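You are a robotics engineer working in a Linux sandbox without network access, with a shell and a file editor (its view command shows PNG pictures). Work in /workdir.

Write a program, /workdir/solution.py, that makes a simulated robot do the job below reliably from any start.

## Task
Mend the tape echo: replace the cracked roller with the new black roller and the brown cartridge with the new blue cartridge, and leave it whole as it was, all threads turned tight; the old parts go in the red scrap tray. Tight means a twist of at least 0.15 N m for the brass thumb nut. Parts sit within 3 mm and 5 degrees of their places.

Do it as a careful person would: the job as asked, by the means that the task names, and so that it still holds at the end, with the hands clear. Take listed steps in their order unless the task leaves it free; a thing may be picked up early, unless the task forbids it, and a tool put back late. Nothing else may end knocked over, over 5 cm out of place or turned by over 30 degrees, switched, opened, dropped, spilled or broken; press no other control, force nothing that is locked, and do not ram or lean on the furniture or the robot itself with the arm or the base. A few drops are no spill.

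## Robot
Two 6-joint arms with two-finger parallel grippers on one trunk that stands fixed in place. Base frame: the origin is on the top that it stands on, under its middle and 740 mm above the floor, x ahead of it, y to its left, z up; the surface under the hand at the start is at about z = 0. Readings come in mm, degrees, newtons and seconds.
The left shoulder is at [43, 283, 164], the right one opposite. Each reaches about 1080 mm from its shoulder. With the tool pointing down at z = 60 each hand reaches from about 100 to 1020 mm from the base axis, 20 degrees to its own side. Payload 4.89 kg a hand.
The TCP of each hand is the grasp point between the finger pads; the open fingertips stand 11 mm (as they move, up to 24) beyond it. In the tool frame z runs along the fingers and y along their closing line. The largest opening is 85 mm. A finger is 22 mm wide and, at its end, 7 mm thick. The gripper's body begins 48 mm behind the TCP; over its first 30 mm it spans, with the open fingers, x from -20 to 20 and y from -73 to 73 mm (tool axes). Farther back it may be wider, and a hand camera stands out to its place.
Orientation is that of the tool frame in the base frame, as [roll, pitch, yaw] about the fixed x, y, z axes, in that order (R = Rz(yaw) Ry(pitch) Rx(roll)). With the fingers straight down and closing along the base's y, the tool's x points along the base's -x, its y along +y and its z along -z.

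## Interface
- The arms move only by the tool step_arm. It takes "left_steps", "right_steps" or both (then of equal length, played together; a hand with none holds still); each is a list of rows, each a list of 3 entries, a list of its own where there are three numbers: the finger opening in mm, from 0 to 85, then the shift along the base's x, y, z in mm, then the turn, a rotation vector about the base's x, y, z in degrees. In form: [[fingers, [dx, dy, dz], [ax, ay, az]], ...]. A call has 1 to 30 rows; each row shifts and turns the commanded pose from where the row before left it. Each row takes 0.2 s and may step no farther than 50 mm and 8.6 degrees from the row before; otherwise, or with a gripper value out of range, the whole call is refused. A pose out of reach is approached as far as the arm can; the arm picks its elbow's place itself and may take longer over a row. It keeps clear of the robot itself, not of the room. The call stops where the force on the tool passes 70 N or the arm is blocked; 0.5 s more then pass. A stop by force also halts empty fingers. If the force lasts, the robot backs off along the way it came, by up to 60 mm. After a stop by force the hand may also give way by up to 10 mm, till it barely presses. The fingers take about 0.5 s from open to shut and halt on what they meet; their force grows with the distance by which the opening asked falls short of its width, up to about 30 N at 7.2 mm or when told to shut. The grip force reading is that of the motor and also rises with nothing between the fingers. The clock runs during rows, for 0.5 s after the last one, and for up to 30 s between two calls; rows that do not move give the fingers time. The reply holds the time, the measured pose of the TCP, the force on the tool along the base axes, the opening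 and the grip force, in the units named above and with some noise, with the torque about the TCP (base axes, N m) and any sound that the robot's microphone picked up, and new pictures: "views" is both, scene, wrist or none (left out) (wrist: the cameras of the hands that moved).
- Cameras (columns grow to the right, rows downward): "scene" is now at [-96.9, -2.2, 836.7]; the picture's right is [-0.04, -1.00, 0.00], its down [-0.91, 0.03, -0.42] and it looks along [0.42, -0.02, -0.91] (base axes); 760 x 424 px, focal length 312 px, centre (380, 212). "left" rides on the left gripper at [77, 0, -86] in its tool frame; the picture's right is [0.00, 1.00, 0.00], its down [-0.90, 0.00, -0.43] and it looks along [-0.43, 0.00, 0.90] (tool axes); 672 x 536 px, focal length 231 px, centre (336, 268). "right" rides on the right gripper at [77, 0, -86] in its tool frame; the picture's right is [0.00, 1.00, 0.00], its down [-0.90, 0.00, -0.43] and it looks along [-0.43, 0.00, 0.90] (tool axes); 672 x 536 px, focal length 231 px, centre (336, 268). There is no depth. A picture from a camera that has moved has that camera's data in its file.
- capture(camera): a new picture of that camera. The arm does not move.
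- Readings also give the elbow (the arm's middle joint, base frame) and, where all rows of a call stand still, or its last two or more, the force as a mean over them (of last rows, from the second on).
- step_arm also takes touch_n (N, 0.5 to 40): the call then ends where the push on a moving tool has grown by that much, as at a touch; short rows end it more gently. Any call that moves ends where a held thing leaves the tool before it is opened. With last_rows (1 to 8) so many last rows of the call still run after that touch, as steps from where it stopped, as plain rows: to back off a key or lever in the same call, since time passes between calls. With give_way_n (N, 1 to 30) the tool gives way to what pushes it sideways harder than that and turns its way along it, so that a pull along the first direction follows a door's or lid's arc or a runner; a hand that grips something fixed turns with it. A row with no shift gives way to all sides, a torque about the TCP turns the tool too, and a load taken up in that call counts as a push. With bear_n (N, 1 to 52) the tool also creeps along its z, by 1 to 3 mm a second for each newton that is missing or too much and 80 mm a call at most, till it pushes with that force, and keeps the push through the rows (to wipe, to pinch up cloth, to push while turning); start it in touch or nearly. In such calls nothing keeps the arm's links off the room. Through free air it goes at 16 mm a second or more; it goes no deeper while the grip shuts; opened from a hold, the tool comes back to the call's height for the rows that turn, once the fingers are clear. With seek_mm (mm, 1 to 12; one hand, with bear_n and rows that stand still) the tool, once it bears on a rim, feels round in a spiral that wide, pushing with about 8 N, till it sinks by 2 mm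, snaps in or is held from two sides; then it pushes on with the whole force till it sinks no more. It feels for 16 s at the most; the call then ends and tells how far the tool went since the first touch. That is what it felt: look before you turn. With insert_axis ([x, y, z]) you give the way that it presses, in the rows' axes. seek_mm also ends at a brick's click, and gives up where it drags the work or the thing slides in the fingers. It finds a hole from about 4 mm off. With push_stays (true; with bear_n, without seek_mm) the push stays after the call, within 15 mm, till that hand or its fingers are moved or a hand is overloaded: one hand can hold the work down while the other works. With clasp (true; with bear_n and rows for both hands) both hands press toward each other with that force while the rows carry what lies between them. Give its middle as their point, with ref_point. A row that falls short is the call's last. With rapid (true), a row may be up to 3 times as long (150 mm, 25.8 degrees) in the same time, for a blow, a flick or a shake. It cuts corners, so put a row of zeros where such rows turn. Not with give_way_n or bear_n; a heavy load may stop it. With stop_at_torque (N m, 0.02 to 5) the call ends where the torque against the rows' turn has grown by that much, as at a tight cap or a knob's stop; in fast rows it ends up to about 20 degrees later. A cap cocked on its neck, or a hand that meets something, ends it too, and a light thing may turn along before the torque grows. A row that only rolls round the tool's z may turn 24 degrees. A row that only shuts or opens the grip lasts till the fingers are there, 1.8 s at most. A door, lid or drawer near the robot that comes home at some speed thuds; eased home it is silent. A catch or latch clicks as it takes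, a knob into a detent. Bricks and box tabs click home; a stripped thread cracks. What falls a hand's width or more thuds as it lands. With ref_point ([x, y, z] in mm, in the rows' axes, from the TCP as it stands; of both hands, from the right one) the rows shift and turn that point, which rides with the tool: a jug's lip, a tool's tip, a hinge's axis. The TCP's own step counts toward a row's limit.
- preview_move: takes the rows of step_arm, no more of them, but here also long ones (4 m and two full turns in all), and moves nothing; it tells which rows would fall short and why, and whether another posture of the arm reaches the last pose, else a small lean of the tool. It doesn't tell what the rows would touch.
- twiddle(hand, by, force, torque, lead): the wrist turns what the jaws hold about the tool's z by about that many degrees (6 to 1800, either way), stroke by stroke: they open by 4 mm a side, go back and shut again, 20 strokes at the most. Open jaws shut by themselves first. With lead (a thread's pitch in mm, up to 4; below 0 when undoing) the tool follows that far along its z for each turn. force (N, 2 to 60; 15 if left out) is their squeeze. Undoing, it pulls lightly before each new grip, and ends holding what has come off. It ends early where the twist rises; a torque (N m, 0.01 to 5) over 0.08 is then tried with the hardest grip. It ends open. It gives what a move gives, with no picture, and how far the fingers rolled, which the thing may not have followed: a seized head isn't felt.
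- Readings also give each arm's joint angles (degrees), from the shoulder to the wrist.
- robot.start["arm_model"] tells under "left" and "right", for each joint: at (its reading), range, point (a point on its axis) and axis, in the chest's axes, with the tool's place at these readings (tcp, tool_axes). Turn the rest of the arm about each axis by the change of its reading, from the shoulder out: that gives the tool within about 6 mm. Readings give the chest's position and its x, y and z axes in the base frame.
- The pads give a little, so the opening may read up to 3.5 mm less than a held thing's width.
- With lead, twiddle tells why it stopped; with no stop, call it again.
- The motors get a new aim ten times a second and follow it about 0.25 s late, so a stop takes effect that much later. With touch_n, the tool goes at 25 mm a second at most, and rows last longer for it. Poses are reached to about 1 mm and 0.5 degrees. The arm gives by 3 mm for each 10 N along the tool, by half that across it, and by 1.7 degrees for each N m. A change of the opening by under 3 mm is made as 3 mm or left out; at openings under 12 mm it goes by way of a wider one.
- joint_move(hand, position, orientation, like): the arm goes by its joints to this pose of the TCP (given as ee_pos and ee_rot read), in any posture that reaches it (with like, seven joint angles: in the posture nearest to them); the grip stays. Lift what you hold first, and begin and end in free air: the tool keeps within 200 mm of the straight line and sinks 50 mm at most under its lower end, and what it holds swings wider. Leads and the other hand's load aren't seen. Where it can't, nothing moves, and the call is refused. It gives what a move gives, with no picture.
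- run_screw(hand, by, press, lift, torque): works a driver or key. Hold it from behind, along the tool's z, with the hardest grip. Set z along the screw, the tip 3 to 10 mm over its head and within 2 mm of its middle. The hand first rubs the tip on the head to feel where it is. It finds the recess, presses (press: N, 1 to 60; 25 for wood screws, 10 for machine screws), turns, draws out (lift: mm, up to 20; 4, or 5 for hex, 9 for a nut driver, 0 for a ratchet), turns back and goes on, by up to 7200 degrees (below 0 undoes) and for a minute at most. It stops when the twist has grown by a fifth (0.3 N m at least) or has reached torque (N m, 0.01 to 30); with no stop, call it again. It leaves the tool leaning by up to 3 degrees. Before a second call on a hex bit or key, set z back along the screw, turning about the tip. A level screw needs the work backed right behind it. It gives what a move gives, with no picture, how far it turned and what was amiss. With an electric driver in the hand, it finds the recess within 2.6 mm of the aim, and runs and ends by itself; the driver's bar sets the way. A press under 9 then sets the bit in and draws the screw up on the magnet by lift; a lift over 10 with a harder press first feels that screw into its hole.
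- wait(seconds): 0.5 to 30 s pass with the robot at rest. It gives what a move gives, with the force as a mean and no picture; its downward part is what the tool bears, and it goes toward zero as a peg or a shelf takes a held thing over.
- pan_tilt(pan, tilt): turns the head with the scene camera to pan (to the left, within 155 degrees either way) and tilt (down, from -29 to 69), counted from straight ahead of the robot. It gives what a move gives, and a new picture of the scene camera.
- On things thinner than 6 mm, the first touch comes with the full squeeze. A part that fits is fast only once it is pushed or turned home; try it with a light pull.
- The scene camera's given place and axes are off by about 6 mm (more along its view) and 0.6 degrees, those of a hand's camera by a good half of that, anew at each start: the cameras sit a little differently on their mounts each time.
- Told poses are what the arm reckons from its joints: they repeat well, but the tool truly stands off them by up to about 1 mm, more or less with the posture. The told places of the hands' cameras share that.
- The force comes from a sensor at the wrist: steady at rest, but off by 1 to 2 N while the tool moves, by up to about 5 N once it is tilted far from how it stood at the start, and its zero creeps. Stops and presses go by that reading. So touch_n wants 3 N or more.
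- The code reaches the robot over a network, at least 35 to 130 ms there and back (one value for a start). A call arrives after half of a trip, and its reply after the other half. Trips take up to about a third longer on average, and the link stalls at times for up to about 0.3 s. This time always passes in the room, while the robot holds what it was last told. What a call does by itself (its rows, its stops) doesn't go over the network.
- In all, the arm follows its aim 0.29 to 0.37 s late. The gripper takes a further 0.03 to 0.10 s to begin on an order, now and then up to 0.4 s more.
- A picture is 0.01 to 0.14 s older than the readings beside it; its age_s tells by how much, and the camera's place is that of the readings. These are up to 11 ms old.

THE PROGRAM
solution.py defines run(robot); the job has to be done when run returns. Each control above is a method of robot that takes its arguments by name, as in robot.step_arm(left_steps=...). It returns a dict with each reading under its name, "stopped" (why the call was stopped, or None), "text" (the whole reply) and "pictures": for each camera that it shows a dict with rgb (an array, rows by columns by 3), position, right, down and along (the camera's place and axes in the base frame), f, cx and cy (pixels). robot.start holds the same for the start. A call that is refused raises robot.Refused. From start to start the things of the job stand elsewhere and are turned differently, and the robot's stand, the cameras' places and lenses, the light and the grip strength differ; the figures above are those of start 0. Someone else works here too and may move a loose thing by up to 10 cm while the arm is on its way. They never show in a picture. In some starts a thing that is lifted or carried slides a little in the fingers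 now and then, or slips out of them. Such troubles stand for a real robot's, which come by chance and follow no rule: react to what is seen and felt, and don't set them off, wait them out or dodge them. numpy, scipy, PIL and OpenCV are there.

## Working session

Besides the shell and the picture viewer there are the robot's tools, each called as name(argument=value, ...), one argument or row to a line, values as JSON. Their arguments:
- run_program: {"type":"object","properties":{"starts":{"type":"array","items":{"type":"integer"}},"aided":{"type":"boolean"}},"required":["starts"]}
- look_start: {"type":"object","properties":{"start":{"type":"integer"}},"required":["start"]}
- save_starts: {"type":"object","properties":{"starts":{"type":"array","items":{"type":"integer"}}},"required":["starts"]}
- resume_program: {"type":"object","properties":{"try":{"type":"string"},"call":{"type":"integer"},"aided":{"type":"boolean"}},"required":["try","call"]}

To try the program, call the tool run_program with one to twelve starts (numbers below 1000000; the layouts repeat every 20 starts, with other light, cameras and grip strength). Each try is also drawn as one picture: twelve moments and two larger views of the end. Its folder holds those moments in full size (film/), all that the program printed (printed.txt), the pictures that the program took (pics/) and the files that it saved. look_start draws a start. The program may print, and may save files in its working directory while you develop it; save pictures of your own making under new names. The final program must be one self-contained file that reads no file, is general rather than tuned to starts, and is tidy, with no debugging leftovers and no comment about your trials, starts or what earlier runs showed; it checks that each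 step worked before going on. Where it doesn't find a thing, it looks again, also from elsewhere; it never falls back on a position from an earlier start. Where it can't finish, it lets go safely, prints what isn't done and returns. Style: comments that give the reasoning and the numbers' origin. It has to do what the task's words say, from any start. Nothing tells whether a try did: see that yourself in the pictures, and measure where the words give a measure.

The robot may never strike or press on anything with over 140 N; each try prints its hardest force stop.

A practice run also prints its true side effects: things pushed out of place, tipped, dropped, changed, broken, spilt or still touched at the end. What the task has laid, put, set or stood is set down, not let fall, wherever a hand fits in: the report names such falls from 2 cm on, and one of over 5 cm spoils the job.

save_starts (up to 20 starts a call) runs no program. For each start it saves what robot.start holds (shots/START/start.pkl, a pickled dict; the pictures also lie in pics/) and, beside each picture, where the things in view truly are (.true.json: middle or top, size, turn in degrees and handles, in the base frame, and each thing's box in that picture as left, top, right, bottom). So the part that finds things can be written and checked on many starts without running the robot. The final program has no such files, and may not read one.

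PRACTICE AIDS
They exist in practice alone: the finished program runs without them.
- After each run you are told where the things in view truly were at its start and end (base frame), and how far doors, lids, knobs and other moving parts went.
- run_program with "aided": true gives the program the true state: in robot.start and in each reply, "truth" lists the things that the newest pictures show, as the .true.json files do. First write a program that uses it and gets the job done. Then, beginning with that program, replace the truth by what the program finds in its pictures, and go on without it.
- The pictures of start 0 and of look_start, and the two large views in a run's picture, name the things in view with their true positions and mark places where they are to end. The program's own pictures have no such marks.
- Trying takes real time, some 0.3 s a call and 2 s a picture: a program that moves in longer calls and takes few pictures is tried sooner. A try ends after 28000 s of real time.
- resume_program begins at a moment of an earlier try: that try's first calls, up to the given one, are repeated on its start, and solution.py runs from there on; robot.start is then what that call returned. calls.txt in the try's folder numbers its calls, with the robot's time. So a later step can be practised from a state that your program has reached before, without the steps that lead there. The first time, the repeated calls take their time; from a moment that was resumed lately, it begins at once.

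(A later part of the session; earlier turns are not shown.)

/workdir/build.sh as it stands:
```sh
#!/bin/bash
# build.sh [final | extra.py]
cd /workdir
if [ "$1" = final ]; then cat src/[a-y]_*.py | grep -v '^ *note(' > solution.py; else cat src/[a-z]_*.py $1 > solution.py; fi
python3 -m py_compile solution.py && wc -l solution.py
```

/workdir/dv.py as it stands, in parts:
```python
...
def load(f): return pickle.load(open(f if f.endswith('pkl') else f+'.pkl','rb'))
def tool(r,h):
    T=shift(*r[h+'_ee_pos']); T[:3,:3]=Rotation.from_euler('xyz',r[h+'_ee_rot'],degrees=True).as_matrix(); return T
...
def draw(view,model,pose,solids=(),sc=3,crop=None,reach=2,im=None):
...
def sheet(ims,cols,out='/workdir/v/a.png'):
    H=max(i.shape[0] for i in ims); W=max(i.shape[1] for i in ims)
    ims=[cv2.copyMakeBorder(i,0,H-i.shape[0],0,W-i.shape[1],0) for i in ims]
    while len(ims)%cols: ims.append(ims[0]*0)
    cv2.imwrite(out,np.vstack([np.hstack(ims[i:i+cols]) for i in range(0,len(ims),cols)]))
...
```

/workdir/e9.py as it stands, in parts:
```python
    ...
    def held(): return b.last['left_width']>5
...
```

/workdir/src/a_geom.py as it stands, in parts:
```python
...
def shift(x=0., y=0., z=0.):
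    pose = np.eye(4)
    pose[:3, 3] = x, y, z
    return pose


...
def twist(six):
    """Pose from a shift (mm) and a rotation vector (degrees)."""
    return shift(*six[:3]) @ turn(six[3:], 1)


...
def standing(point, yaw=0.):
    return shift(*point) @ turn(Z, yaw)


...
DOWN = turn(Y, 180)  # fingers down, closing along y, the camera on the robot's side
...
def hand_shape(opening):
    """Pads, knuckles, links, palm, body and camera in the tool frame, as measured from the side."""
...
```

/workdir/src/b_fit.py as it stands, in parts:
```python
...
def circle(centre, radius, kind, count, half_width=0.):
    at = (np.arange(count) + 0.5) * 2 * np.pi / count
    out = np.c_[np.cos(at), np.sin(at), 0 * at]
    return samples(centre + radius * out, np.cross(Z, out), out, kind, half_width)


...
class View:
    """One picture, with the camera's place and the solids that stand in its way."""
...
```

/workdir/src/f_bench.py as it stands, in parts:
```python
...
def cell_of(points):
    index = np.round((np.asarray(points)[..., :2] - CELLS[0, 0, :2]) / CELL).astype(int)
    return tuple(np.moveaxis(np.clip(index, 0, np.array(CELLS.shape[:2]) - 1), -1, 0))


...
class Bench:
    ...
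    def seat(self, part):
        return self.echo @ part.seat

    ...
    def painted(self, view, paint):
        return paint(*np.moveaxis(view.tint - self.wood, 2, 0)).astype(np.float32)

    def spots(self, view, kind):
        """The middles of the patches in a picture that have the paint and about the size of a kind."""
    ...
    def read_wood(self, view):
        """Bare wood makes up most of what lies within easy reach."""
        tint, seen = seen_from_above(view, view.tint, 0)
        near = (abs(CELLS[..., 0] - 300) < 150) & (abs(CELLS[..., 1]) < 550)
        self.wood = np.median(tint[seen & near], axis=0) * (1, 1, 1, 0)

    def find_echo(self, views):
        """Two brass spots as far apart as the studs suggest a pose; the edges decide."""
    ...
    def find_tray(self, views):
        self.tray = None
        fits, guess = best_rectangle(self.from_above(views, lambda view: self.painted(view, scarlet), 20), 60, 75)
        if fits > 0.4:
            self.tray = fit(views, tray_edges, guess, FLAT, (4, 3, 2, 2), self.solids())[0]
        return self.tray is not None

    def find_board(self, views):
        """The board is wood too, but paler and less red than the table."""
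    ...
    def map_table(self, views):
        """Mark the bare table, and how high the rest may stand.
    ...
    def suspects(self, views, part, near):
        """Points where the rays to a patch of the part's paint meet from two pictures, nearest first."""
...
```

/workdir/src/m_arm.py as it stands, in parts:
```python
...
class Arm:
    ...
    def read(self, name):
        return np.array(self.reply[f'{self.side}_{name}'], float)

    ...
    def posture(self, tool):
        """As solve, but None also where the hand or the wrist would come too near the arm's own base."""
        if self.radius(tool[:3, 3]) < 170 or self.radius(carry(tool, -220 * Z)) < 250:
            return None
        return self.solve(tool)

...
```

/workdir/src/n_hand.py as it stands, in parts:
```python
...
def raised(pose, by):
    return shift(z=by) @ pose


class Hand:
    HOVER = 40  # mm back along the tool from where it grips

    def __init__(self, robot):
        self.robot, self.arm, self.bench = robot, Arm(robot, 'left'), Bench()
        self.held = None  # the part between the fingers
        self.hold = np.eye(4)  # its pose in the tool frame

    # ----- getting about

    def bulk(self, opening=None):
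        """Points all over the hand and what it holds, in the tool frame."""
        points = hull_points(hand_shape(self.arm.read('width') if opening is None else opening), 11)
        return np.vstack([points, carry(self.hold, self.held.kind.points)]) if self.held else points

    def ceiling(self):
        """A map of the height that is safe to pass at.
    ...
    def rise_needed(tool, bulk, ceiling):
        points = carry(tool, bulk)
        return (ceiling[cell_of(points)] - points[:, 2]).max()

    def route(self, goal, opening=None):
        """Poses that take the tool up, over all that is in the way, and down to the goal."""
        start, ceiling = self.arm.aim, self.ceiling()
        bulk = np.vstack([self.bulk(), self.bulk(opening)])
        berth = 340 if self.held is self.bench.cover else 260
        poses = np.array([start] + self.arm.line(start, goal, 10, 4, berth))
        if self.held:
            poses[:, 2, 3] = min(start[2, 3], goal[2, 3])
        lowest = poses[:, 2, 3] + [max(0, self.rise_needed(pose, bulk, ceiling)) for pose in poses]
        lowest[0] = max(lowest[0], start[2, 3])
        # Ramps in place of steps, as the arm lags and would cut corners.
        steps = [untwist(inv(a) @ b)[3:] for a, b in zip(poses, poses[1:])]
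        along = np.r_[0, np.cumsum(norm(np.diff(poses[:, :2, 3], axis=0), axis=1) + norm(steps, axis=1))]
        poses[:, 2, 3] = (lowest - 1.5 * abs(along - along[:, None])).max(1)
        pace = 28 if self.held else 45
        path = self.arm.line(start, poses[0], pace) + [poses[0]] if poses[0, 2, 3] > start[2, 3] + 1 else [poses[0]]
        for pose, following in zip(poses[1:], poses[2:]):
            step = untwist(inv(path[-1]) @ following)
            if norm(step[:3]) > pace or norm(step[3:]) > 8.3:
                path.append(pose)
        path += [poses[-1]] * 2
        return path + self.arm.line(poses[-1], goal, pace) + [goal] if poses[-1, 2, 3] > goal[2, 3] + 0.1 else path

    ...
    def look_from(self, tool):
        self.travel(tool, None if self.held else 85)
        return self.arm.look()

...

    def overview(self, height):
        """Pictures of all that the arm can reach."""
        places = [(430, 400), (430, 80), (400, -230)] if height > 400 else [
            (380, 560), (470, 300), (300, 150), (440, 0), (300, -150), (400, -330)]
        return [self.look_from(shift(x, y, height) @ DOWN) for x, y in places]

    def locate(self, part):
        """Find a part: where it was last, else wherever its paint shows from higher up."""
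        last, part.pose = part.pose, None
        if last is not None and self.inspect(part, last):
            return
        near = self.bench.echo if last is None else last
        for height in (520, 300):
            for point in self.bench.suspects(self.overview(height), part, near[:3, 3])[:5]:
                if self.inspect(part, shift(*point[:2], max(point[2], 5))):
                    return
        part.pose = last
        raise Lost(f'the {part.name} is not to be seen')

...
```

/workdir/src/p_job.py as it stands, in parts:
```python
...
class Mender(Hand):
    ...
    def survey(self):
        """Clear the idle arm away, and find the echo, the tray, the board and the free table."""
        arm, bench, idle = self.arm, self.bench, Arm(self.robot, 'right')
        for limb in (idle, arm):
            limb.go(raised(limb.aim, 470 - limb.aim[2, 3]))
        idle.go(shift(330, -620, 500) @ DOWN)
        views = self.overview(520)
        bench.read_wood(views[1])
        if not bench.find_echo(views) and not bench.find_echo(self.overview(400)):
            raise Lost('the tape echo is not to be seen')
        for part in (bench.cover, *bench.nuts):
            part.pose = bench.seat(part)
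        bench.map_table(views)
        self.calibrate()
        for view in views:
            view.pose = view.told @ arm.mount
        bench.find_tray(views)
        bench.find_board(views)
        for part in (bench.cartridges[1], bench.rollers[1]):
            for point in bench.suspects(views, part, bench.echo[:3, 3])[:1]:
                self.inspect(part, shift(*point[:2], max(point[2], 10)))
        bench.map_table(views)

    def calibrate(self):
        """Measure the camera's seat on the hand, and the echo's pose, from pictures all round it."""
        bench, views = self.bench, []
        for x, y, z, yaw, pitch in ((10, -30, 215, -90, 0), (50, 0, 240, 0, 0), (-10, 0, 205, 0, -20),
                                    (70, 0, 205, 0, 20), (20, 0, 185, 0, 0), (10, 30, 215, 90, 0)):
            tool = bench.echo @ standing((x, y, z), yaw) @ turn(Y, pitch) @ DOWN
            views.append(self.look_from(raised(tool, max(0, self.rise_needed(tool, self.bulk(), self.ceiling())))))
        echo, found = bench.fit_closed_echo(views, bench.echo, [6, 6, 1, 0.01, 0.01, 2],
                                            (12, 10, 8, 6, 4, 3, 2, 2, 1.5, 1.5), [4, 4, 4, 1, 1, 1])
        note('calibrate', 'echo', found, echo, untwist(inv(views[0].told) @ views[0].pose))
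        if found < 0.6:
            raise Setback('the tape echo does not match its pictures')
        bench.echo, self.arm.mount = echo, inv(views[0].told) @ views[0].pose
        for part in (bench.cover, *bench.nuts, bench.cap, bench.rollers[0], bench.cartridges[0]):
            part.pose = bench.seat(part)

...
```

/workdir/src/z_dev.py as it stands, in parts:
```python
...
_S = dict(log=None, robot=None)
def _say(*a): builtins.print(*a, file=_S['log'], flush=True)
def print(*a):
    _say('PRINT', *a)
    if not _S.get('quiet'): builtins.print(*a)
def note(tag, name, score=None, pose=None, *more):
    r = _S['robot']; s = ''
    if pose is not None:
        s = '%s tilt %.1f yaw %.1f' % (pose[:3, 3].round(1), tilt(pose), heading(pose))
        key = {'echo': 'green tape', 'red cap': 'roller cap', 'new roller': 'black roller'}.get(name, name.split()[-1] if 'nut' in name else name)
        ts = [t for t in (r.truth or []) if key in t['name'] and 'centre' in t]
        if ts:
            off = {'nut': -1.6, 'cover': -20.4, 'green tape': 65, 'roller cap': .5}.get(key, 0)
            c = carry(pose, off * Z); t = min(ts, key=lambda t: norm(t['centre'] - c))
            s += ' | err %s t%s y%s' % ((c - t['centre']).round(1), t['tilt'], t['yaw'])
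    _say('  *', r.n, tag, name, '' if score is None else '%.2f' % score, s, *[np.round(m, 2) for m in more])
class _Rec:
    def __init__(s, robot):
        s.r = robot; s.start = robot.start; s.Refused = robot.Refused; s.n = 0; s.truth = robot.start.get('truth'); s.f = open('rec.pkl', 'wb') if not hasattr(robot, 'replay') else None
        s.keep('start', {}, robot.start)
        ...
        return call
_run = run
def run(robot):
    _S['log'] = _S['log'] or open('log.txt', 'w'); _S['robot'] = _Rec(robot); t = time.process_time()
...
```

run_program(
  starts=[0,2,12],
  aided=true,
)

```text
start 0: the program ran to its end; ended at 16 s after 10 calls; force stops 0; side effects: none; picture: runs/022_start0/film.png
truly, at the start (base frame, mm): green tape echo middle [259.0, 18.0, 65.0], turned -96.0 degrees; new black roller middle [379.0, 260.0, 15.0], turned -101.0 degrees; blue cartridge middle [300.0, 354.0, 17.0], turned -74.0 degrees; cream head cover middle [287.0, 15.0, 107.0], turned -96.0 degrees; brass thumb nut middle [296.0, 99.0, 122.0], turned -96.0 degrees; brass thumb nut middle [277.0, -70.0, 122.0], turned -96.0 degrees; scrap tray top [314.0, -225.0, 4.0], turned -99.0 degrees; tape echo leaflet middle [580.0, 30.0, 133.0], turned -90.0 degrees; green t-shirt middle [566.0, -347.0, 34.0], its own corners (two of the hem, then the upper outer ends) [[497.0, -347.0, 2.0], [554.0, -347.0, 1.0], [594.0, -441.0, 1.0], [507.0, -265.0, 5.0]], the middle of its top edge [657.0, -353.0, 2.0], 21% lying open; red scrap tray middle [314.0, -225.0, 13.0], turned -99.0 degrees; napkin middle [582.0, 412.0, 18.0], its own corners [[606.0, 521.0, 1.0], [562.0, 439.0, 2.0], [546.0, 280.0, 1.0], [634.0, 389.0, 1.0]], 26% lying open; spares board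 middle [347.0, 288.0, 4.0], turned -97.0 degrees
truly, at the end (base frame, mm): green tape echo middle [259.0, 18.0, 65.0], turned -96.0 degrees; new black roller middle [379.0, 260.0, 15.0], turned -101.0 degrees; blue cartridge middle [300.0, 354.0, 17.0], turned -74.0 degrees; cream head cover middle [287.0, 15.0, 107.0], turned -96.0 degrees; brass thumb nut middle [296.0, 99.0, 122.0], turned -96.0 degrees; brass thumb nut middle [277.0, -70.0, 122.0], turned -96.0 degrees; scrap tray top [314.0, -225.0, 4.0], turned -99.0 degrees
Stopped: out of reach. Not done: take off the left thumb nut; take off the right thumb nut; take off the cover; pull off the red cap; scrap the cracked roller; fit the new roller; click on the red cap; scrap the brown cartridge; fit the blue cartridge; put on the cover; tighten the left thumb nut; tighten the right thumb nut.

start 2: the program ran to its end; ended at 16 s after 10 calls; force stops 0; side effects: none; picture: runs/022_start2/film.png
truly, at the start (base frame, mm): green tape echo middle [253.0, 31.0, 65.0], turned -100.0 degrees; new black roller middle [367.0, 203.0, 13.0], turned 81.0 degrees; blue cartridge middle [453.0, 232.0, 18.0], turned -48.0 degrees; cream head cover middle [281.0, 27.0, 107.0], turned -100.0 degrees; brass thumb nut middle [295.0, 111.0, 122.0], turned -100.0 degrees; brass thumb nut middle [266.0, -57.0, 122.0], turned -100.0 degrees; scrap tray top [435.0, -223.0, 4.0], turned -95.0 degrees; green t-shirt middle [616.0, -347.0, 34.0], its own corners (two of the hem, then the upper outer ends) [[547.0, -347.0, 2.0], [604.0, -347.0, 1.0], [644.0, -441.0, 1.0], [557.0, -265.0, 5.0]], the middle of its top edge [707.0, -353.0, 2.0], 21% lying open; spares board middle [403.0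, 280.0, 4.0], turned -93.0 degrees; red scrap tray middle [435.0, -223.0, 13.0], turned -95.0 degrees; tape echo leaflet middle [631.0, 32.0, 133.0], turned -90.0 degrees; napkin middle [632.0, 412.0, 18.0], its own corners [[656.0, 521.0, 1.0], [612.0, 439.0, 2.0], [596.0, 280.0, 1.0], [684.0, 389.0, 1.0]], 26% lying open
truly, at the end (base frame, mm): green tape echo middle [253.0, 31.0, 65.0], turned -100.0 degrees; new black roller middle [367.0, 203.0, 13.0], turned 81.0 degrees; blue cartridge middle [453.0, 232.0, 18.0], turned -48.0 degrees; cream head cover middle [281.0, 27.0, 107.0], turned -100.0 degrees; brass thumb nut middle [295.0, 111.0, 122.0], turned -100.0 degrees; brass thumb nut middle [266.0, -57.0, 122.0], turned -100.0 degrees; scrap tray top [435.0, -223.0, 4.0], turned -95.0 degrees
Stopped: out of reach. Not done: take off the left thumb nut; take off the right thumb nut; take off the cover; pull off the red cap; scrap the cracked roller; fit the new roller; click on the red cap; scrap the brown cartridge; fit the blue cartridge; put on the cover; tighten the left thumb nut; tighten the right thumb nut.

start 12: the program ran to its end; ended at 16 s after 10 calls; force stops 0; side effects: none; picture: runs/022_start12/film.png
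truly, at the start (base frame, mm): green tape echo middle [189.0, 36.0, 65.0], turned -77.0 degrees; new black roller middle [215.0, 283.0, 15.0], turned 73.0 degrees; blue cartridge middle [243.0, 353.0, 16.0], turned 75.0 degrees; cream head cover middle [216.0, 42.0, 107.0], turned -77.0 degrees; brass thumb nut middle [197.0, 125.0, 122.0], turned -77.0 degrees; brass thumb nut middle [235.0, -41.0, 122.0], turned -77.0 degrees; scrap tray top [226.0, -229.0, 4.0], turned -108.0 degrees; tape echo leaflet middle [430.0, 30.0, 133.0], turned -90.0 degrees; napkin middle [432.0, 412.0, 18.0], its own corners [[456.0, 521.0, 1.0], [412.0, 439.0, 2.0], [396.0, 280.0, 1.0], [484.0, 389.0, 1.0]], 26% lying open; green t-shirt middle [416.0, -347.0, 34.0], its own corners (two of the hem, then the upper outer ends) [[347.0, -347.0, 2.0], [404.0, -347.0, 1.0], [445.0, -441.0, 1.0], [357.0, -265.0, 5.0]], the middle of its top edge [507.0, -352.0, 2.0], 21% lying open
truly, at the end (base frame, mm): green tape echo middle [189.0, 36.0, 65.0], turned -77.0 degrees; new black roller middle [215.0, 283.0, 15.0], turned 73.0 degrees; blue cartridge middle [243.0, 353.0, 16.0], turned 75.0 degrees; cream head cover middle [216.0, 42.0, 107.0], turned -77.0 degrees; brass thumb nut middle [197.0, 125.0, 122.0], turned -77.0 degrees; brass thumb nut middle [235.0, -41.0, 122.0], turned -77.0 degrees; scrap tray top [226.0, -229.0, 4.0], turned -108.0 degrees
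Stopped: out of reach. Not done: take off the left thumb nut; take off the right thumb nut; take off the cover; pull off the red cap; scrap the cracked roller; fit the new roller; click on the red cap; scrap the brown cartridge; fit the blue cartridge; put on the cover; tighten the left thumb nut; tighten the right thumb nut.
```

```bash
cd /workdir && cut -c1-330 runs/022_start0/log.txt; cat runs/022_start0/calls.txt | tail -3
```

```text
1 t2 step 5 [541.6, -144.6, 469.8] [179.9, 0.1, 179.9] F [0.7, -0.6, -0.8] w 85.2 
2 t3 step 4 [511.9, 228.9, 469.7] [180.0, 0.0, 179.9] F [0.2, -0.2, -0.7] w 85.2 
3 t7 step 15 [329.6, -619.8, 499.3] [179.8, 0.1, 179.9] F [0.7, -0.2, 0.2] w 85.2 
4 t9 step 7 [429.6, 400.4, 520.3] [-179.9, 0.0, 179.9] F [0.0, -0.1, -0.4] w 85.2 
6 t12 step 10 [429.8, 79.6, 520.2] [179.9, 0.0, 179.9] F [-0.1, 0.0, -0.4] w 85.2 
8 t14 step 10 [406.7, -155.5, 519.5] [-179.9, 0.2, 179.9] F [0.0, 0.0, 0.3] w 85.2  left hand out of reach, approached as far as the arm can: row 8 (row 8: joint 3 at its end (1 is at the should
PRINT Stopped: out of reach. Not done: take off the left thumb nut; take off the right thumb nut; take off the cover; pull off the red cap; scrap the cracked roller; fit the new roller; click on the red cap; scrap the brown cartridge; fit the blue cartridge; put on the cover; tighten the left thumb nut; tighten the right thumb n
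9 t15 step 4 [406.8, -154.4, 521.2] [-179.7, 0.2, 179.9] F [0.0, -0.2, -0.2] w 85.2  left hand out of reach, approached as far as the arm can: row 1 (row 1: joint 3 at its end (1 is at the should
10 t16 step 1 [406.8, -154.4, 521.1] [-179.7, 0.2, 179.9] F [0.2, 0.1, -0.3] w 85.2 
cpu 0.09824714600000001
8 14.5 s step_arm
9 15.4 s step_arm
10 16.3 s step_arm
```

```bash
cd /workdir && python3 - <<'E'
p='/workdir/src/n_hand.py'; s=open(p).read()
old=s[s.index('    def overview('):s.index('    def locate(')]
new='''    def overview(self, places):
        """Pictures from these places (x, y, z, yaw), each raised as far as is needed."""
        return [self.look_from(self.cleared(standing(place[:3], place[3]) @ DOWN)) for place in places]

'''
s=s.replace(old,new)
s=s.replace('''    def route(self''','''    def cleared(self, tool):
        return raised(tool, max(0, self.rise_needed(tool, self.bulk(85), self.ceiling())))

    def route(self''',1)
s=s.replace('''        for height in (520, 300):
            for point in self.bench.suspects(self.overview(height), part''','''        for places in (self.HIGH, self.LOW):
            for point in self.bench.suspects(self.overview(places), part''')
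s=s.replace('''    HOVER = 40  # mm back along the tool from where it grips
''','''    HOVER = 40  # mm back along the tool from where it grips
    # Places from which the hand's camera sees all that the arm can reach: from high up, and nearer.
    HIGH = (430, 400, 500, 0), (430, 120, 500, 0), (350, -100, 490, -50)
    LOW = (400, 560, 300, 30), (450, 330, 300, 0), (280, 200, 300, 0), (420, 0, 300, 0), (220, -120, 300, -90), (
        380, -260, 300, -45)
''')
open(p,'w').write(s)
p='/workdir/src/p_job.py'; s=open(p).read()
s=s.replace('self.overview(520)','self.overview(self.HIGH)').replace('self.overview(400)','self.overview(self.LOW)')
s=s.replace('raised(tool, max(0, self.rise_needed(tool, self.bulk(), self.ceiling())))','self.cleared(tool)')
open(p,'w').write(s)
E
cat > t8.py <<'E'
from dv import *
import types
st=pickle.load(open('shots/9/start.pkl','rb')); a=Arm(types.SimpleNamespace(start=st),'left')
for p in Hand.HIGH+Hand.LOW: print(p,a.posture(standing(p[:3],p[3])@DOWN))
print(a.limits.T, a.posture(shift(406,-155,520)@DOWN))
E
python3 t8.py; ./build.sh
```

```text
(430, 400, 500, 0) [-18.18 -14.86  79.62  64.76  90.   -18.17]
(430, 120, 500, 0) [22.63 -0.54 67.56 67.03 90.   22.65]
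(350, -100, 490, -50) [47.79 16.74 49.   65.75 90.   -2.19]
(400, 560, 300, 30) [-43.8  -20.54 113.47  92.94  90.   -13.78]
(450, 330, 300, 0) [ -6.64 -15.51 110.13  94.62  90.    -6.62]
(280, 200, 300, 0) [ 19.39 -29.82 118.47  88.65  90.    19.41]
(420, 0, 300, 0) [35.32  6.34 90.19 96.53 90.   35.34]
(220, -120, 300, -90) [ 59.67   7.71  88.63  96.35  90.   -30.31]
(380, -260, 300, -45) [54.48 35.79 49.35 85.14 90.    9.5 ]
[[-170.  -95.    2.  -66. -170. -175.]
 [ 170.  112.  164.  273.  170.  175.]] None
1595 solution.py
```

run_program(
  starts=[0],
  aided=true,
)

```text
start 0: the program ran to its end; ended at 383 s after 182 calls; force stops 0; side effects: none; picture: runs/023_start0/film.png
truly, at the start (base frame, mm): green tape echo middle [259.0, 18.0, 65.0], turned -96.0 degrees; new black roller middle [379.0, 260.0, 15.0], turned -101.0 degrees; blue cartridge middle [300.0, 354.0, 17.0], turned -74.0 degrees; cream head cover middle [287.0, 15.0, 107.0], turned -96.0 degrees; brass thumb nut middle [296.0, 99.0, 122.0], turned -96.0 degrees; brass thumb nut middle [277.0, -70.0, 122.0], turned -96.0 degrees; scrap tray top [314.0, -225.0, 4.0], turned -99.0 degrees; tape echo leaflet middle [580.0, 30.0, 133.0], turned -90.0 degrees; green t-shirt middle [566.0, -347.0, 34.0], its own corners (two of the hem, then the upper outer ends) [[497.0, -347.0, 2.0], [554.0, -347.0, 1.0], [594.0, -441.0, 1.0], [507.0, -265.0, 5.0]], the middle of its top edge [657.0, -353.0, 2.0], 21% lying open; red scrap tray middle [314.0, -225.0, 13.0], turned -99.0 degrees; napkin middle [582.0, 412.0, 18.0], its own corners [[606.0, 521.0, 1.0], [562.0, 439.0, 2.0], [546.0, 280.0, 1.0], [634.0, 389.0, 1.0]], 26% lying open; spares board middle [347.0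, 288.0, 4.0], turned -97.0 degrees
truly, at the end (base frame, mm): green tape echo middle [259.0, 18.0, 65.0], turned -96.0 degrees; new black roller middle [379.0, 260.0, 15.0], turned -101.0 degrees; blue cartridge middle [300.0, 354.0, 17.0], turned -74.0 degrees; cream head cover middle [286.0, 15.0, 107.0], turned -96.0 degrees; brass thumb nut middle [423.0, 83.0, 7.0], turned -113.0 degrees; brass thumb nut middle [277.0, -70.0, 125.0], turned 86.0 degrees; scrap tray top [314.0, -225.0, 4.0], turned -99.0 degrees; napkin middle [582.0, 412.0, 18.0], its own corners [[606.0, 521.0, 1.0], [562.0, 439.0, 2.0], [546.0, 280.0, 1.0], [634.0, 389.0, 1.0]], 26% lying open; tape echo leaflet middle [580.0, 30.0, 133.0], turned -90.0 degrees; spares board middle [347.0, 288.0, 4.0], turned -97.0 degrees
right thumb nut: the right thumb nut is stuck; trying again
Stopped: the right thumb nut is not to be seen. Not done: take off the right thumb nut; take off the cover; pull off the red cap; scrap the cracked roller; fit the new roller; click on the red cap; scrap the brown cartridge; fit the blue cartridge; put on the cover; tighten the left thumb nut; tighten the right thumb nut.
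```

```bash
cd /workdir && cat > lg.sh <<'E'
#!/bin/bash
# lg.sh run [from to]: compact log
sed -e 's/stopped in row \([0-9]*\) (left hand): /R\1 /' -e 's/the force on the tool changed by as much as was asked.*/TOUCH/' -e 's/\[-\?1\(80\.0\|79\.[0-9]\), -\?0\.[0-9], \([-0-9.]*\)\]/y\2/' -e 's/, /,/g' /workdir/runs/$1/log.txt | awk -v a=${2:-0} -v b=${3:-99999} '{n=($1=="*")?$2:$1; if(n+0>0) c=n+0; if(c>=a&&c<=b) print}' | cut -c1-200
E
./lg.sh 023_start0 | grep -v "step 1[47] " | head -120
```

```text
1 t2 step 5 [541.6,-144.6,469.8] y179.9 F [0.7,-0.6,-0.8] w 85.2 
2 t3 step 4 [511.9,228.9,469.7] y179.9 F [0.2,-0.2,-0.7] w 85.2 
3 t7 step 15 [329.6,-619.8,499.3] y179.9 F [0.7,-0.2,0.2] w 85.2 
4 t9 step 7 [429.6,399.8,500.5] y179.9 F [0.2,0.0,-0.5] w 85.2 
6 t12 step 9 [429.9,120.2,500.5] y179.9 F [0.1,0.4,-0.3] w 85.2 
8 t15 step 10 [349.8,-99.9,490.2] y130.1 F [0.4,0.2,-0.2] w 85.2 
10 t22 step 12 [269.1,-11.4,215.1] y84.0 F [0.0,-0.1,0.3] w 85.2 
14 t28 step 6 [252.8,20.4,204.8] [179.9,20.0,174.0] F [0.1,-1.2,-0.7] w 85.2 
16 t31 step 8 [332.2,12.0,205.2] [-179.8,-20.1,173.9] F [-0.6,0.6,0.4] w 85.2 
18 t33 step 5 [282.1,17.0,184.9] y174.0 F [0.4,0.0,0.2] w 85.2 
  * 21 calibrate echo 0.94 [257.9  17.8  -0.3] tilt 0.0 yaw -6.2 | err [-1.1 -0.2 -0.3] t0 y-96.0 [-4.41 -1.39  1.24  0.4   0.27  0.22]
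22 t42 step 20 [332.6,293.2,154.2] y120.3 F [-0.3,-0.6,0.0] w 85.2 
24 t45 step 10 [221.2,36.6,216.1] y-179.9 F [0.0,0.4,-0.2] w 85.2 
26 t48 step 10 [222.0,36.6,215.8] y120.1 F [0.2,0.2,0.1] w 85.2 
  * 27 inspect new roller 0.56 [284.9  11.3 118.6] tilt 23.2 yaw 89.4 | err [ -94.1 -248.7  103.6] t0 y-101.0
28 t52 step 10 [285.3,11.6,183.5] y-179.9 F [-0.6,0.2,0.0] w 85.2 
30 t55 step 10 [285.3,11.6,183.4] y-120.1 F [-0.4,0.1,0.0] w 85.2 
  * 31 inspect new roller 0.40 [287.3  13.8 118.6] tilt 22.9 yaw 89.3 | err [ -91.7 -246.2  103.6] t0 y-101.0
32 t60 step 10 [295.0,99.5,188.9] y-179.9 F [0.0,-0.2,-0.2] w 85.2 
34 t63 step 10 [295.0,99.4,188.7] y-120.1 F [-0.1,-0.4,-0.3] w 85.2 
  * 35 inspect left thumb nut 0.80 [294.8  99.3 124.1] tilt 3.9 yaw -6.2 | err [-1.2  0.4  0.5] t0 y-96.0
36 t70 step 30 [295.0,99.7,182.7] y9.5 F [0.4,0.0,0.2] w 38.4 
37 t71 step 4 [295.0,99.6,182.6] y-14.0 F [0.2,0.1,-0.1] w 38.4 
  * 38 confirm left thumb nut 0.84 [295.  99. 124.] tilt 0.0 yaw -6.2 | err [-1.   0.   0.4] t0 y-96.0
39 t72 step 2 [295.1,99.8,174.8] y-14.0 F [0.3,0.1,0.2] w 38.4 
40 t75 step 9 touch_n=6 [294.9,99.5,142.7] y-14.0 F [0.2,0.1,0.0] w 38.4 
  * 41 confirm left thumb nut 0.96 [295.2  98.9 124. ] tilt 0.0 yaw -6.2 | err [-0.8 -0.1  0.4] t0 y-96.0
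42 t77 step 3 [295.0,99.5,143.1] y-14.0 F [0.3,-0.6,0.2] w 25.6 
45 t86 step 3 [295.1,99.6,143.1] y-13.8 F [0.4,2.2,0.4] w 25.2 
47 t91 step 4 [295.7,99.2,143.5] y-53.9 F [4.3,-1.3,-5.5] w 24.0 
48 t92 step 1 [295.7,99.2,143.5] y-53.9 F [3.0,0.0,0.0] w 24.0 
50 t98 step 3 [295.6,99.3,143.7] y-14.2 F [1.0,2.2,0.8] w 24.0 
52 t103 step 4 [295.6,99.5,144.6] y-54.2 F [0.2,0.0,-6.5] w 24.0 
53 t104 step 1 [295.6,99.5,144.6] y-54.2 F [-0.9,0.8,-0.4] w 24.0 
55 t109 step 3 [295.7,99.4,145.4] y-14.0 F [-0.1,1.1,0.3] w 24.0 
57 t114 step 4 [295.7,99.5,145.9] y-53.9 F [0.0,0.0,-3.4] w 24.0 
58 t115 step 1 [295.7,99.5,145.9] y-53.9 F [-0.3,0.2,-0.3] w 24.0 
60 t121 step 3 [295.3,99.7,145.6] y-14.0 F [0.5,1.3,0.1] w 24.0 
62 t126 step 4 [295.6,99.6,146.1] y-54.0 F [1.5,3.1,-5.6] w 24.0 
63 t127 step 1 [295.6,99.6,146.1] y-54.0 F [0.3,4.0,-0.1] w 24.0 
65 t133 step 3 [295.6,99.3,145.8] y-13.9 F [1.4,1.2,0.7] w 24.0 
67 t138 step 4 [295.7,99.4,146.6] y-54.0 F [0.4,-0.5,-6.5] w 24.0 
68 t138 step 1 [295.7,99.4,146.6] y-54.0 F [-0.9,0.6,-0.2] w 24.0 
70 t144 step 3 [295.3,99.4,146.6] y-14.2 F [1.0,1.6,0.4] w 24.0 
72 t149 step 4 [295.3,99.4,149.1] y-54.2 F [0.6,2.7,-1.2] w 24.0 
73 t151 step 5 touch_n=12 [295.2,99.5,169.2] y-54.2 F [-0.2,0.1,-0.6] w 24.0 
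76 t158 step 6 touch_n=4 [424.0,83.4,26.3] y-135.0 F [-0.3,-0.3,0.1] w 24.0 R6 TOUCH
77 t159 step 2 touch_n=4 [423.9,83.5,26.3] y-134.9 F [-0.3,-0.2,0.6] w 24.0 R2 TOUCH
78 t160 step 2 touch_n=4 [424.0,83.3,26.3] y-134.9 F [0.2,-0.2,0.1] w 24.0 R2 TOUCH
79 t161 step 2 touch_n=4 [423.9,83.4,26.3] y-134.9 F [0.1,0.0,0.2] w 24.0 R2 TOUCH
80 t162 step 3 [424.0,83.3,26.3] y-134.9 F [0.4,0.0,-0.1] w 36.4 
81 t164 step 4 [423.9,83.5,66.7] y-134.9 F [0.1,0.3,-1.0] w 36.4 
82 t166 step 9 [424.1,84.3,72.1] y179.7 F [0.1,-0.1,-0.4] w 85.2 
84 t169 step 10 [424.3,84.8,112.8] y-120.2 F [0.5,-0.1,-0.7] w 85.2 
  * 85 inspect left thumb nut 0.78 [422.8  83.4   7.3] tilt 11.1 yaw 44.9 | err [-0.   0.7 -1.2] t0 y-113.0
  * 85 done take off the left thumb nut  
86 t172 step 11 [275.7,-69.2,189.1] y-179.9 F [0.1,0.3,-0.6] w 85.2 
88 t175 step 10 [276.0,-69.2,188.8] y-120.2 F [0.0,-0.4,-0.6] w 85.2 
  * 89 inspect right thumb nut 0.91 [276.7 -69.7 123.8] tilt 2.1 yaw -6.2 | err [-0.3  0.4  0.2] t0 y-96.0
90 t182 step 30 [276.0,-69.5,184.0] y8.1 F [-0.3,-0.1,-0.3] w 38.4 
91 t184 step 6 [276.1,-69.5,182.6] y-31.7 F [0.1,0.0,-0.6] w 38.4 
  * 92 confirm right thumb nut 0.88 [276.8 -69.7 123.8] tilt 0.0 yaw -6.2 | err [-0.2  0.3  0.2] t0 y-96.0
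93 t185 step 2 [276.2,-69.3,174.4] y-31.6 F [0.0,0.0,-0.2] w 38.4 
94 t188 step 8 touch_n=6 [276.1,-69.4,142.2] y-31.7 F [0.2,-0.2,0.0] w 38.4 
  * 95 confirm right thumb nut 0.91 [276.7 -69.6 123.8] tilt 0.0 yaw -6.2 | err [-0.3  0.4  0.2] t0 y-96.0
96 t189 step 3 [276.7,-68.8,142.6] y-31.5 F [1.8,1.7,0.3] w 24.4 
99 t199 step 3 [276.8,-69.1,142.9] y-31.7 F [1.8,2.1,0.0] w 24.0 
101 t204 step 4 [277.3,-68.8,143.4] y-71.5 F [4.8,1.8,-5.4] w 24.0 
102 t205 step 1 [277.3,-68.8,143.4] y-71.5 F [4.0,3.4,0.2] w 24.0 
104 t212 step 3 [277.1,-69.1,143.7] y-31.7 F [1.9,1.8,0.0] w 24.0 
106 t217 step 4 [277.4,-69.0,144.5] y-71.3 F [4.5,1.8,-4.7] w 24.0 
107 t218 step 1 [277.4,-69.0,144.5] y-71.2 F [3.6,2.7,0.1] w 24.0 
109 t224 step 3 [276.7,-68.9,144.9] y-31.8 F [2.5,1.8,-0.4] w 24.0 
111 t229 step 4 [277.4,-68.6,145.7] y-71.6 F [3.7,1.8,-2.4] w 24.0 
112 t230 step 5 touch_n=12 [277.3,-68.6,145.7] y-71.5 F [0.3,-0.2,-0.4] w 24.0 R3 TOUCH
113 t231 step 6 touch_n=12 [277.3,-68.6,145.8] y-71.6 F [0.3,-0.2,-0.9] w 24.0 R3 TOUCH
114 t232 step 6 touch_n=12 [277.3,-68.6,145.8] y-71.6 F [0.7,3.1,-1.3] w 24.0 R3 TOUCH
115 t234 step 6 touch_n=12 [277.2,-68.7,145.8] y-71.6 F [-0.2,3.9,-0.6] w 24.0 R3 TOUCH
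PRINT right thumb nut: the right thumb nut is stuck; trying again
116 t235 step 3 touch_n=25.0 [276.9,-68.7,149.5] y-71.6 F [3.3,0.9,-17.9] w 24.0 
117 t237 step 3 [277.0,-68.7,149.4] y-71.6 F [0.5,0.0,-1.4] w 36.4 
118 t239 step 3 [276.6,-70.1,185.9] y-71.6 F [0.2,-0.7,-0.4] w 36.4 
119 t242 step 16 [276.7,-70.3,203.2] y179.8 F [0.5,-0.4,-0.7] w 85.2 
121 t245 step 10 [276.9,-70.4,202.5] y-120.0 F [0.1,-0.3,-0.9] w 85.2 
  * 122 inspect right thumb nut 0.48 [276.7 -69.8 135.2] tilt 5.1 yaw 108.5 | err [-0.5  0.2  8.6] t0 y86.0
125 t252 step 9 [429.9,119.6,499.4] y-180.0 F [0.4,0.3,-0.8] w 85.2 
127 t255 step 10 [350.2,-100.2,489.3] y129.7 F [0.4,0.3,-0.7] w 85.2 
129 t260 step 19 [676.1,295.2,228.9] y89.9 F [0.8,-0.1,-0.4] w 85.2 
131 t267 step 28 [676.0,294.7,228.3] y-90.1 F [0.3,-0.4,0.0] w 85.2 
  * 132 inspect right thumb nut 0.05 [675.5 294.8 164.8] tilt 2.8 yaw 0.1 | err [252.5 211.8 156.2] t0 y-113.0
135 t276 step 23 [710.0,362.3,223.3] y-30.1 F [0.0,-0.7,0.0] w 85.2 
  * 136 inspect right thumb nut 0.33 [729.  636.8  44.1] tilt 39.6 yaw 90.0 | err [306.  552.8  35.9] t0 y-113.0
137 t282 step 22 [727.8,361.3,223.8] y-180.0 F [0.2,-0.3,-0.5] w 85.2 
139 t288 step 24 [727.2,361.2,265.2] y-30.0 F [0.4,-0.2,-0.1] w 85.2 
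  * 140 inspect right thumb nut 0.24 [704.  700.4  66.3] tilt 99.4 yaw -175.9 | err [279.4 617.2  59.5] t0 y-113.0
141 t295 step 21 [699.1,464.9,217.1] y179.9 F [0.3,-0.5,-0.5] w 85.2 
143 t301 step 27 [699.2,464.4,223.5] y-0.2 F [0.5,-0.5,-0.4] w 85.2 
  * 144 inspect right thumb nut 0.17 [731.3 616.9 157.1] tilt 43.9 yaw 90.0 | err [308.2 532.8 148.9] t0 y-113.0
145 t309 step 28 [713.9,469.1,185.7] y-180.0 F [0.1,-0.2,-0.4] w 85.2 
147 t315 step 26 [713.9,468.9,223.4] y-0.2 F [0.4,-0.2,-0.2] w 85.2 
  * 148 inspect right thumb nut 0.00 [716.7 468.7 121.2] tilt 0.8 yaw -0.0 | err [293.7 385.7 112.6] t0 y-113.0
149 t320 step 21 [400.7,560.1,299.7] y-150.1 F [0.9,-0.7,-0.6] w 85.2 
151 t322 step 8 [450.1,329.6,299.2] y179.8 F [0.5,-0.5,-0.4] w 85.2 
153 t325 step 8 [280.0,199.5,299.3] y179.8 F [0.6,-0.1,-0.1] w 85.2 
155 t328 step 9 [420.6,-0.3,299.0] y179.8 F [0.1,-0.1,-0.5] w 85.2 
159 t334 step 8 [380.2,-260.0,300.5] y135.0 F [-0.1,-0.6,-0.3] w 85.2 
161 t339 step 20 [578.7,284.6,242.6] y120.0 F [0.1,-0.6,0.0] w 85.2 
163 t345 step 25 [578.5,284.2,240.2] y-90.1 F [0.5,-0.7,0.0] w 85.2 
  * 164 inspect right thumb nut 0.19 [678.2 492.   77.4] tilt 85.4 yaw 3.1 | err [253.6 408.9  70.2] t0 y-113.0
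165 t347 step 4 [592.2,274.7,271.5] y-90.1 F [0.5,-0.6,-0.8] w 85.2 
167 t351 step 15 [661.9,275.1,313.4] y-180.0 F [0.1,-0.7,-0.7] w 85.2 
  * 168 inspect right thumb nut 0.49 [665.2 544.9 132.1] tilt 108.4 yaw -24.1 | err [243.7 461.8 125.6] t0 y-113.0
171 t362 step 27 [570.8,294.9,253.0] y-89.8 F [0.6,-0.4,0.2] w 85.2 
  * 172 inspect right thumb nut 0.08 [725.1 408.1  67.3] tilt 79.0 yaw 2.9 | err [300.5 325.   60. ] t0 y-113.0
173 t364 step 3 [597.8,291.7,232.3] y-89.9 F [0.2,-0.4,-0.7] w 85.2 
175 t371 step 29 [596.7,291.9,232.3] y90.2 F [0.6,-0.5,-0.3] w 85.2 
  * 176 inspect right thumb nut 0.16 [728.8 274.  140.7] tilt 53.0 yaw 0.1 | err [304.5 191.  132.7] t0 y-113.0
177 t373 step 3 [576.0,312.1,252.7] y90.2 F [0.8,-1.2,-0.6] w 85.2 
179 t378 step 24 [576.1,311.9,258.8] y-119.9 F [0.5,-0.8,0.0] w 85.2 
  * 180 inspect right thumb nut 0.10 [699.6 301.3 167. ] tilt 37.4 yaw 0.1 | err [275.7 218.5 158.7] t0 y-113.0
```

```bash
cd /workdir && python3 - <<'E'
p='/workdir/src/z_dev.py'; s=open(p).read()
s=s.replace('''    _say('  *', r.n''','''    m = _S['mender']; b = m.bench
    if r.f: pickle.dump(('note', dict(tag=tag, name=name, score=score, pose=pose, n=r.n), dict(echo=b.echo, tray=b.tray, board=b.board, wood=b.wood, poses=[p.pose for p in b.parts],
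        mount=m.arm.mount, held=m.held and m.held.name, hold=m.hold, maps=(b.bare, b.clutter) if tag == 'done' else None)), r.f); r.f.flush()
    _say('  *', r.n''')
s=s.replace('''_run = run
''','''_init = Mender.__init__
def _init2(s, robot): _init(s, robot); _S['mender'] = s
Mender.__init__ = _init2
_run = run
''')
open(p,'w').write(s)
E
cat >> dv.py <<'E'
def note(*a): pass
class Rec:
    """a recorded run"""
    def __init__(s,run):
        s.dir='/workdir/runs/'+run; s.calls=[]; s.notes=[]; f=open(s.dir+'/rec.pkl','rb')
        while True:
            try: e=pickle.load(f)
            except Exception: break
            if e[0]=='note': s.notes.append({**e[1],**e[2]})
            else: s.calls.append(e)
        s.caps=[i for i,c in enumerate(s.calls) if c[0]=='capture']
        s.files=dict(zip(s.caps,[f for f in sorted(glob.glob(s.dir+'/pics/*_left.png'),key=lambda f:int(os.path.basename(f).split('_')[0])) if '/000_' not in f]))
    def reply(s,n):
        while 'left_ee_pos' not in s.calls[n][2]: n-=1
        return s.calls[n][2]
    def state(s,n): return ([x for x in s.notes if x['n']>=n] or s.notes[-1:])[0]
    def view(s,n,mount=None):
        r=s.reply(n); pic=dict(s.calls[n][2]['pictures']['left'],rgb=cv2.imread(s.files[n])[...,::-1])
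        v=View(pic,s.state(n)['mount'] if mount is None else mount,[(tool(r,'left'),hand_shape(r['left_width']))]); v.truth=s.calls[n][2].get('truth'); v.tool=tool(r,'left'); v.n=n; return v
    def last(s,n,k): return [s.view(i) for i in [c for c in s.caps if c<=n][-k:]]
    def bench(s,n,note=None):
        st=note or s.state(n); b=Bench(); b.echo,b.tray,b.board,b.wood=st['echo'],st['tray'],st['board'],st['wood']
        for p,q in zip(b.parts,st['poses']): p.pose=q
        ms=[x['maps'] for x in s.notes if x['maps'] is not None]
        if ms: b.bare,b.clutter=ms[0]
        else: b.clutter[:]=0
        return b
def part_of(b,name): return [p for p in b.parts if p.name==name][0]
E
cat > t9.py <<'E'
from dv import *
R=Rec('023_start0'); M=twist([-4.41,-1.39,1.24,.4,.27,.22])
b=Bench(); vs=[R.view(n,M) for n in R.caps[:3]]; b.read_wood(vs[1]); b.find_echo(vs)
for p in (b.cover,*b.nuts): p.pose=b.seat(p)
b.map_table(vs); b.find_tray(vs); b.find_board(vs)
ims=[]
for part in (b.cartridges[1],b.rollers[1]):
    print(part.name,b.clutter[cell_of([300,354])],np.array(b.suspects(vs,part,b.echo[:3,3]))[:6].tolist())
    for v in vs:
        im=v.rgb[...,::-1].astype('u1').copy(); im[b.painted(v,part.kind.paint)>0]=(255,0,255)
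        for s in b.spots(v,part.kind): cv2.circle(im,tuple(s.astype(int).tolist()),8,(0,255,0),1)
        ims.append(im[::-1,::-1][150:])
sheet(ims,3)
E
python3 t9.py
```

```text
Traceback (most recent call last):
  File "/workdir/t9.py", line 2, in <module>
    R=Rec('023_start0'); M=twist([-4.41,-1.39,1.24,.4,.27,.22])
  File "/workdir/dv.py", line 58, in __init__
    s.dir='/workdir/runs/'+run; s.calls=[]; s.notes=[]; f=open(s.dir+'/rec.pkl','rb')
                                                          ~~~~^^^^^^^^^^^^^^^^^^^^^^^
FileNotFoundError: [Errno 2] No such file or directory: '/workdir/runs/023_start0/rec.pkl'
```

View /workdir/v/a.png

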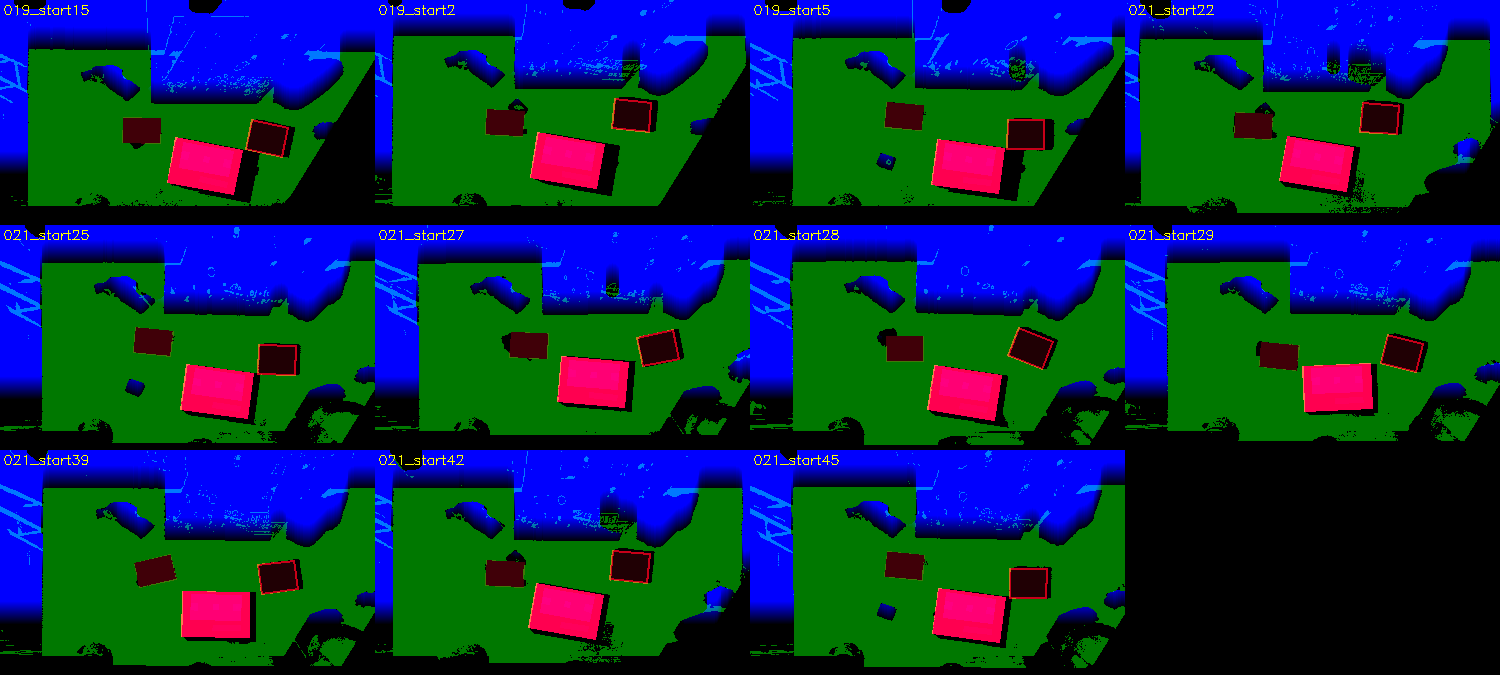

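```bash
cd /workdir && ls -la runs/023_start0 runs/022_start0 | head -40; ls runs/023_start0/pics | head -12; du -sh runs/023_start0; tail -2 runs/023_start0/log.txt; sed -n 70,78p runs/023_start0/calls.txt
```

```text
runs/022_start0:
total 1240
drwxr-xr-x  4 agent agent    4096 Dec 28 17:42 .
drwxr-xr-x 36 agent agent    4096 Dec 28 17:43 ..
-rw-r--r--  1 agent agent     174 Jan  1  1970 calls.txt
drwxr-xr-x  2 agent agent    4096 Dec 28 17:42 film
-rw-r--r--  1 agent agent 1162864 Jan  1  1970 film.png
-rw-r--r--  1 agent agent    1248 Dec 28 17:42 log.txt
drwxr-xr-x  2 agent agent    4096 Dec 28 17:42 pics
-rw-r--r--  1 agent agent     328 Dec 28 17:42 printed.txt
-rw-r--r--  1 agent agent   75603 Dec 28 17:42 solution.py

runs/023_start0:
total 1624
drwxr-xr-x  4 agent agent    4096 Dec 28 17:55 .
drwxr-xr-x 36 agent agent    4096 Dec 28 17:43 ..
-rw-r--r--  1 agent agent    3608 Jan  1  1970 calls.txt
drwxr-xr-x  2 agent agent    4096 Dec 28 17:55 film
-rw-r--r--  1 agent agent 1542900 Jan  1  1970 film.png
-rw-r--r--  1 agent agent   14404 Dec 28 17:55 log.txt
drwxr-xr-x  2 agent agent    4096 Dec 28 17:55 pics
-rw-r--r--  1 agent agent     384 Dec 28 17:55 printed.txt
-rw-r--r--  1 agent agent   75859 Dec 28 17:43 solution.py
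000_left.json
000_left.png
000_right.json
000_right.png
000_scene.json
000_scene.png
006_left.json
006_left.png
008_left.json
008_left.png
011_left.json
011_left.png
33M	runs/023_start0
182 t383 step 3 [575.5, 311.6, 380.3] [-179.9, 0.1, -119.9] F [0.3, -0.6, -0.9] w 85.2 
cpu 21.485774581
70 144.3 s step_arm
71 147.8 s step_arm
72 149.3 s step_arm
73 151.0 s step_arm
74 151.4 s preview_move
75 155.5 s step_arm
76 157.7 s step_arm
77 158.7 s step_arm
78 159.9 s step_arm
```

```bash
cd /workdir && sed -i "s/ if not hasattr(robot, 'replay') else None//" src/z_dev.py && cat > t9.py <<'E'
from dv import *
import json
M=twist([-4.41,-1.39,1.24,.4,.27,.22])
fs=sorted(glob.glob('runs/023_start0/pics/*_left.png'))[1:]
def V(f):
    p=json.load(open(f[:-3]+'json')); p['rgb']=cv2.imread(f)[...,::-1]; return View(p,M)
print([f[-12:-9] for f in fs][:24])
b=Bench(); vs=[V(f) for f in fs[:3]]; b.read_wood(vs[1]); b.find_echo(vs)
for p in (b.cover,*b.nuts): p.pose=b.seat(p)
b.map_table(vs); b.find_tray(vs); b.find_board(vs)
ims=[]
for part in (b.cartridges[1],b.rollers[1]):
    print(part.name,b.clutter[cell_of([300,354])],np.array(b.suspects(vs,part,b.echo[:3,3]))[:6].round().tolist())
    for v in vs:
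        im=v.rgb[...,::-1].astype('u1').copy(); im[b.painted(v,part.kind.paint)>0]=(255,0,255)
        for s in b.spots(v,part.kind): cv2.circle(im,tuple(s.astype(int).tolist()),8,(0,255,0),1)
        ims.append(im[::-1,::-1][180:500,70:600])
for k in (19,20):
    v=V(fs[k]); ims.append(draw(v,nut_edges,shift(423,83.4,8.15),sc=6,crop=320))
v=V(fs[15]); ims.append(draw(v,nut_edges,shift(295,99,124.1),sc=6,crop=320))
sheet(ims,3)
E
python3 t9.py
```

```text
['006', '008', '011', '014', '016', '019', '021', '023', '026', '029', '031', '034', '036', '039', '041', '044', '048', '052', '107', '109', '111', '114', '117', '121']
blue cartridge 121.0 [[298.0, 354.0, 19.0], [513.0, 319.0, 115.0], [542.0, 303.0, 5.0], [558.0, 385.0, 34.0], [585.0, 447.0, 48.0]]
new roller 121.0 [[221.0, 36.0, 151.0], [217.0, -2.0, 151.0], [173.0, -46.0, -11.0], [167.0, -99.0, -11.0], [508.0, -16.0, 47.0], [487.0, -172.0, 133.0]]
```

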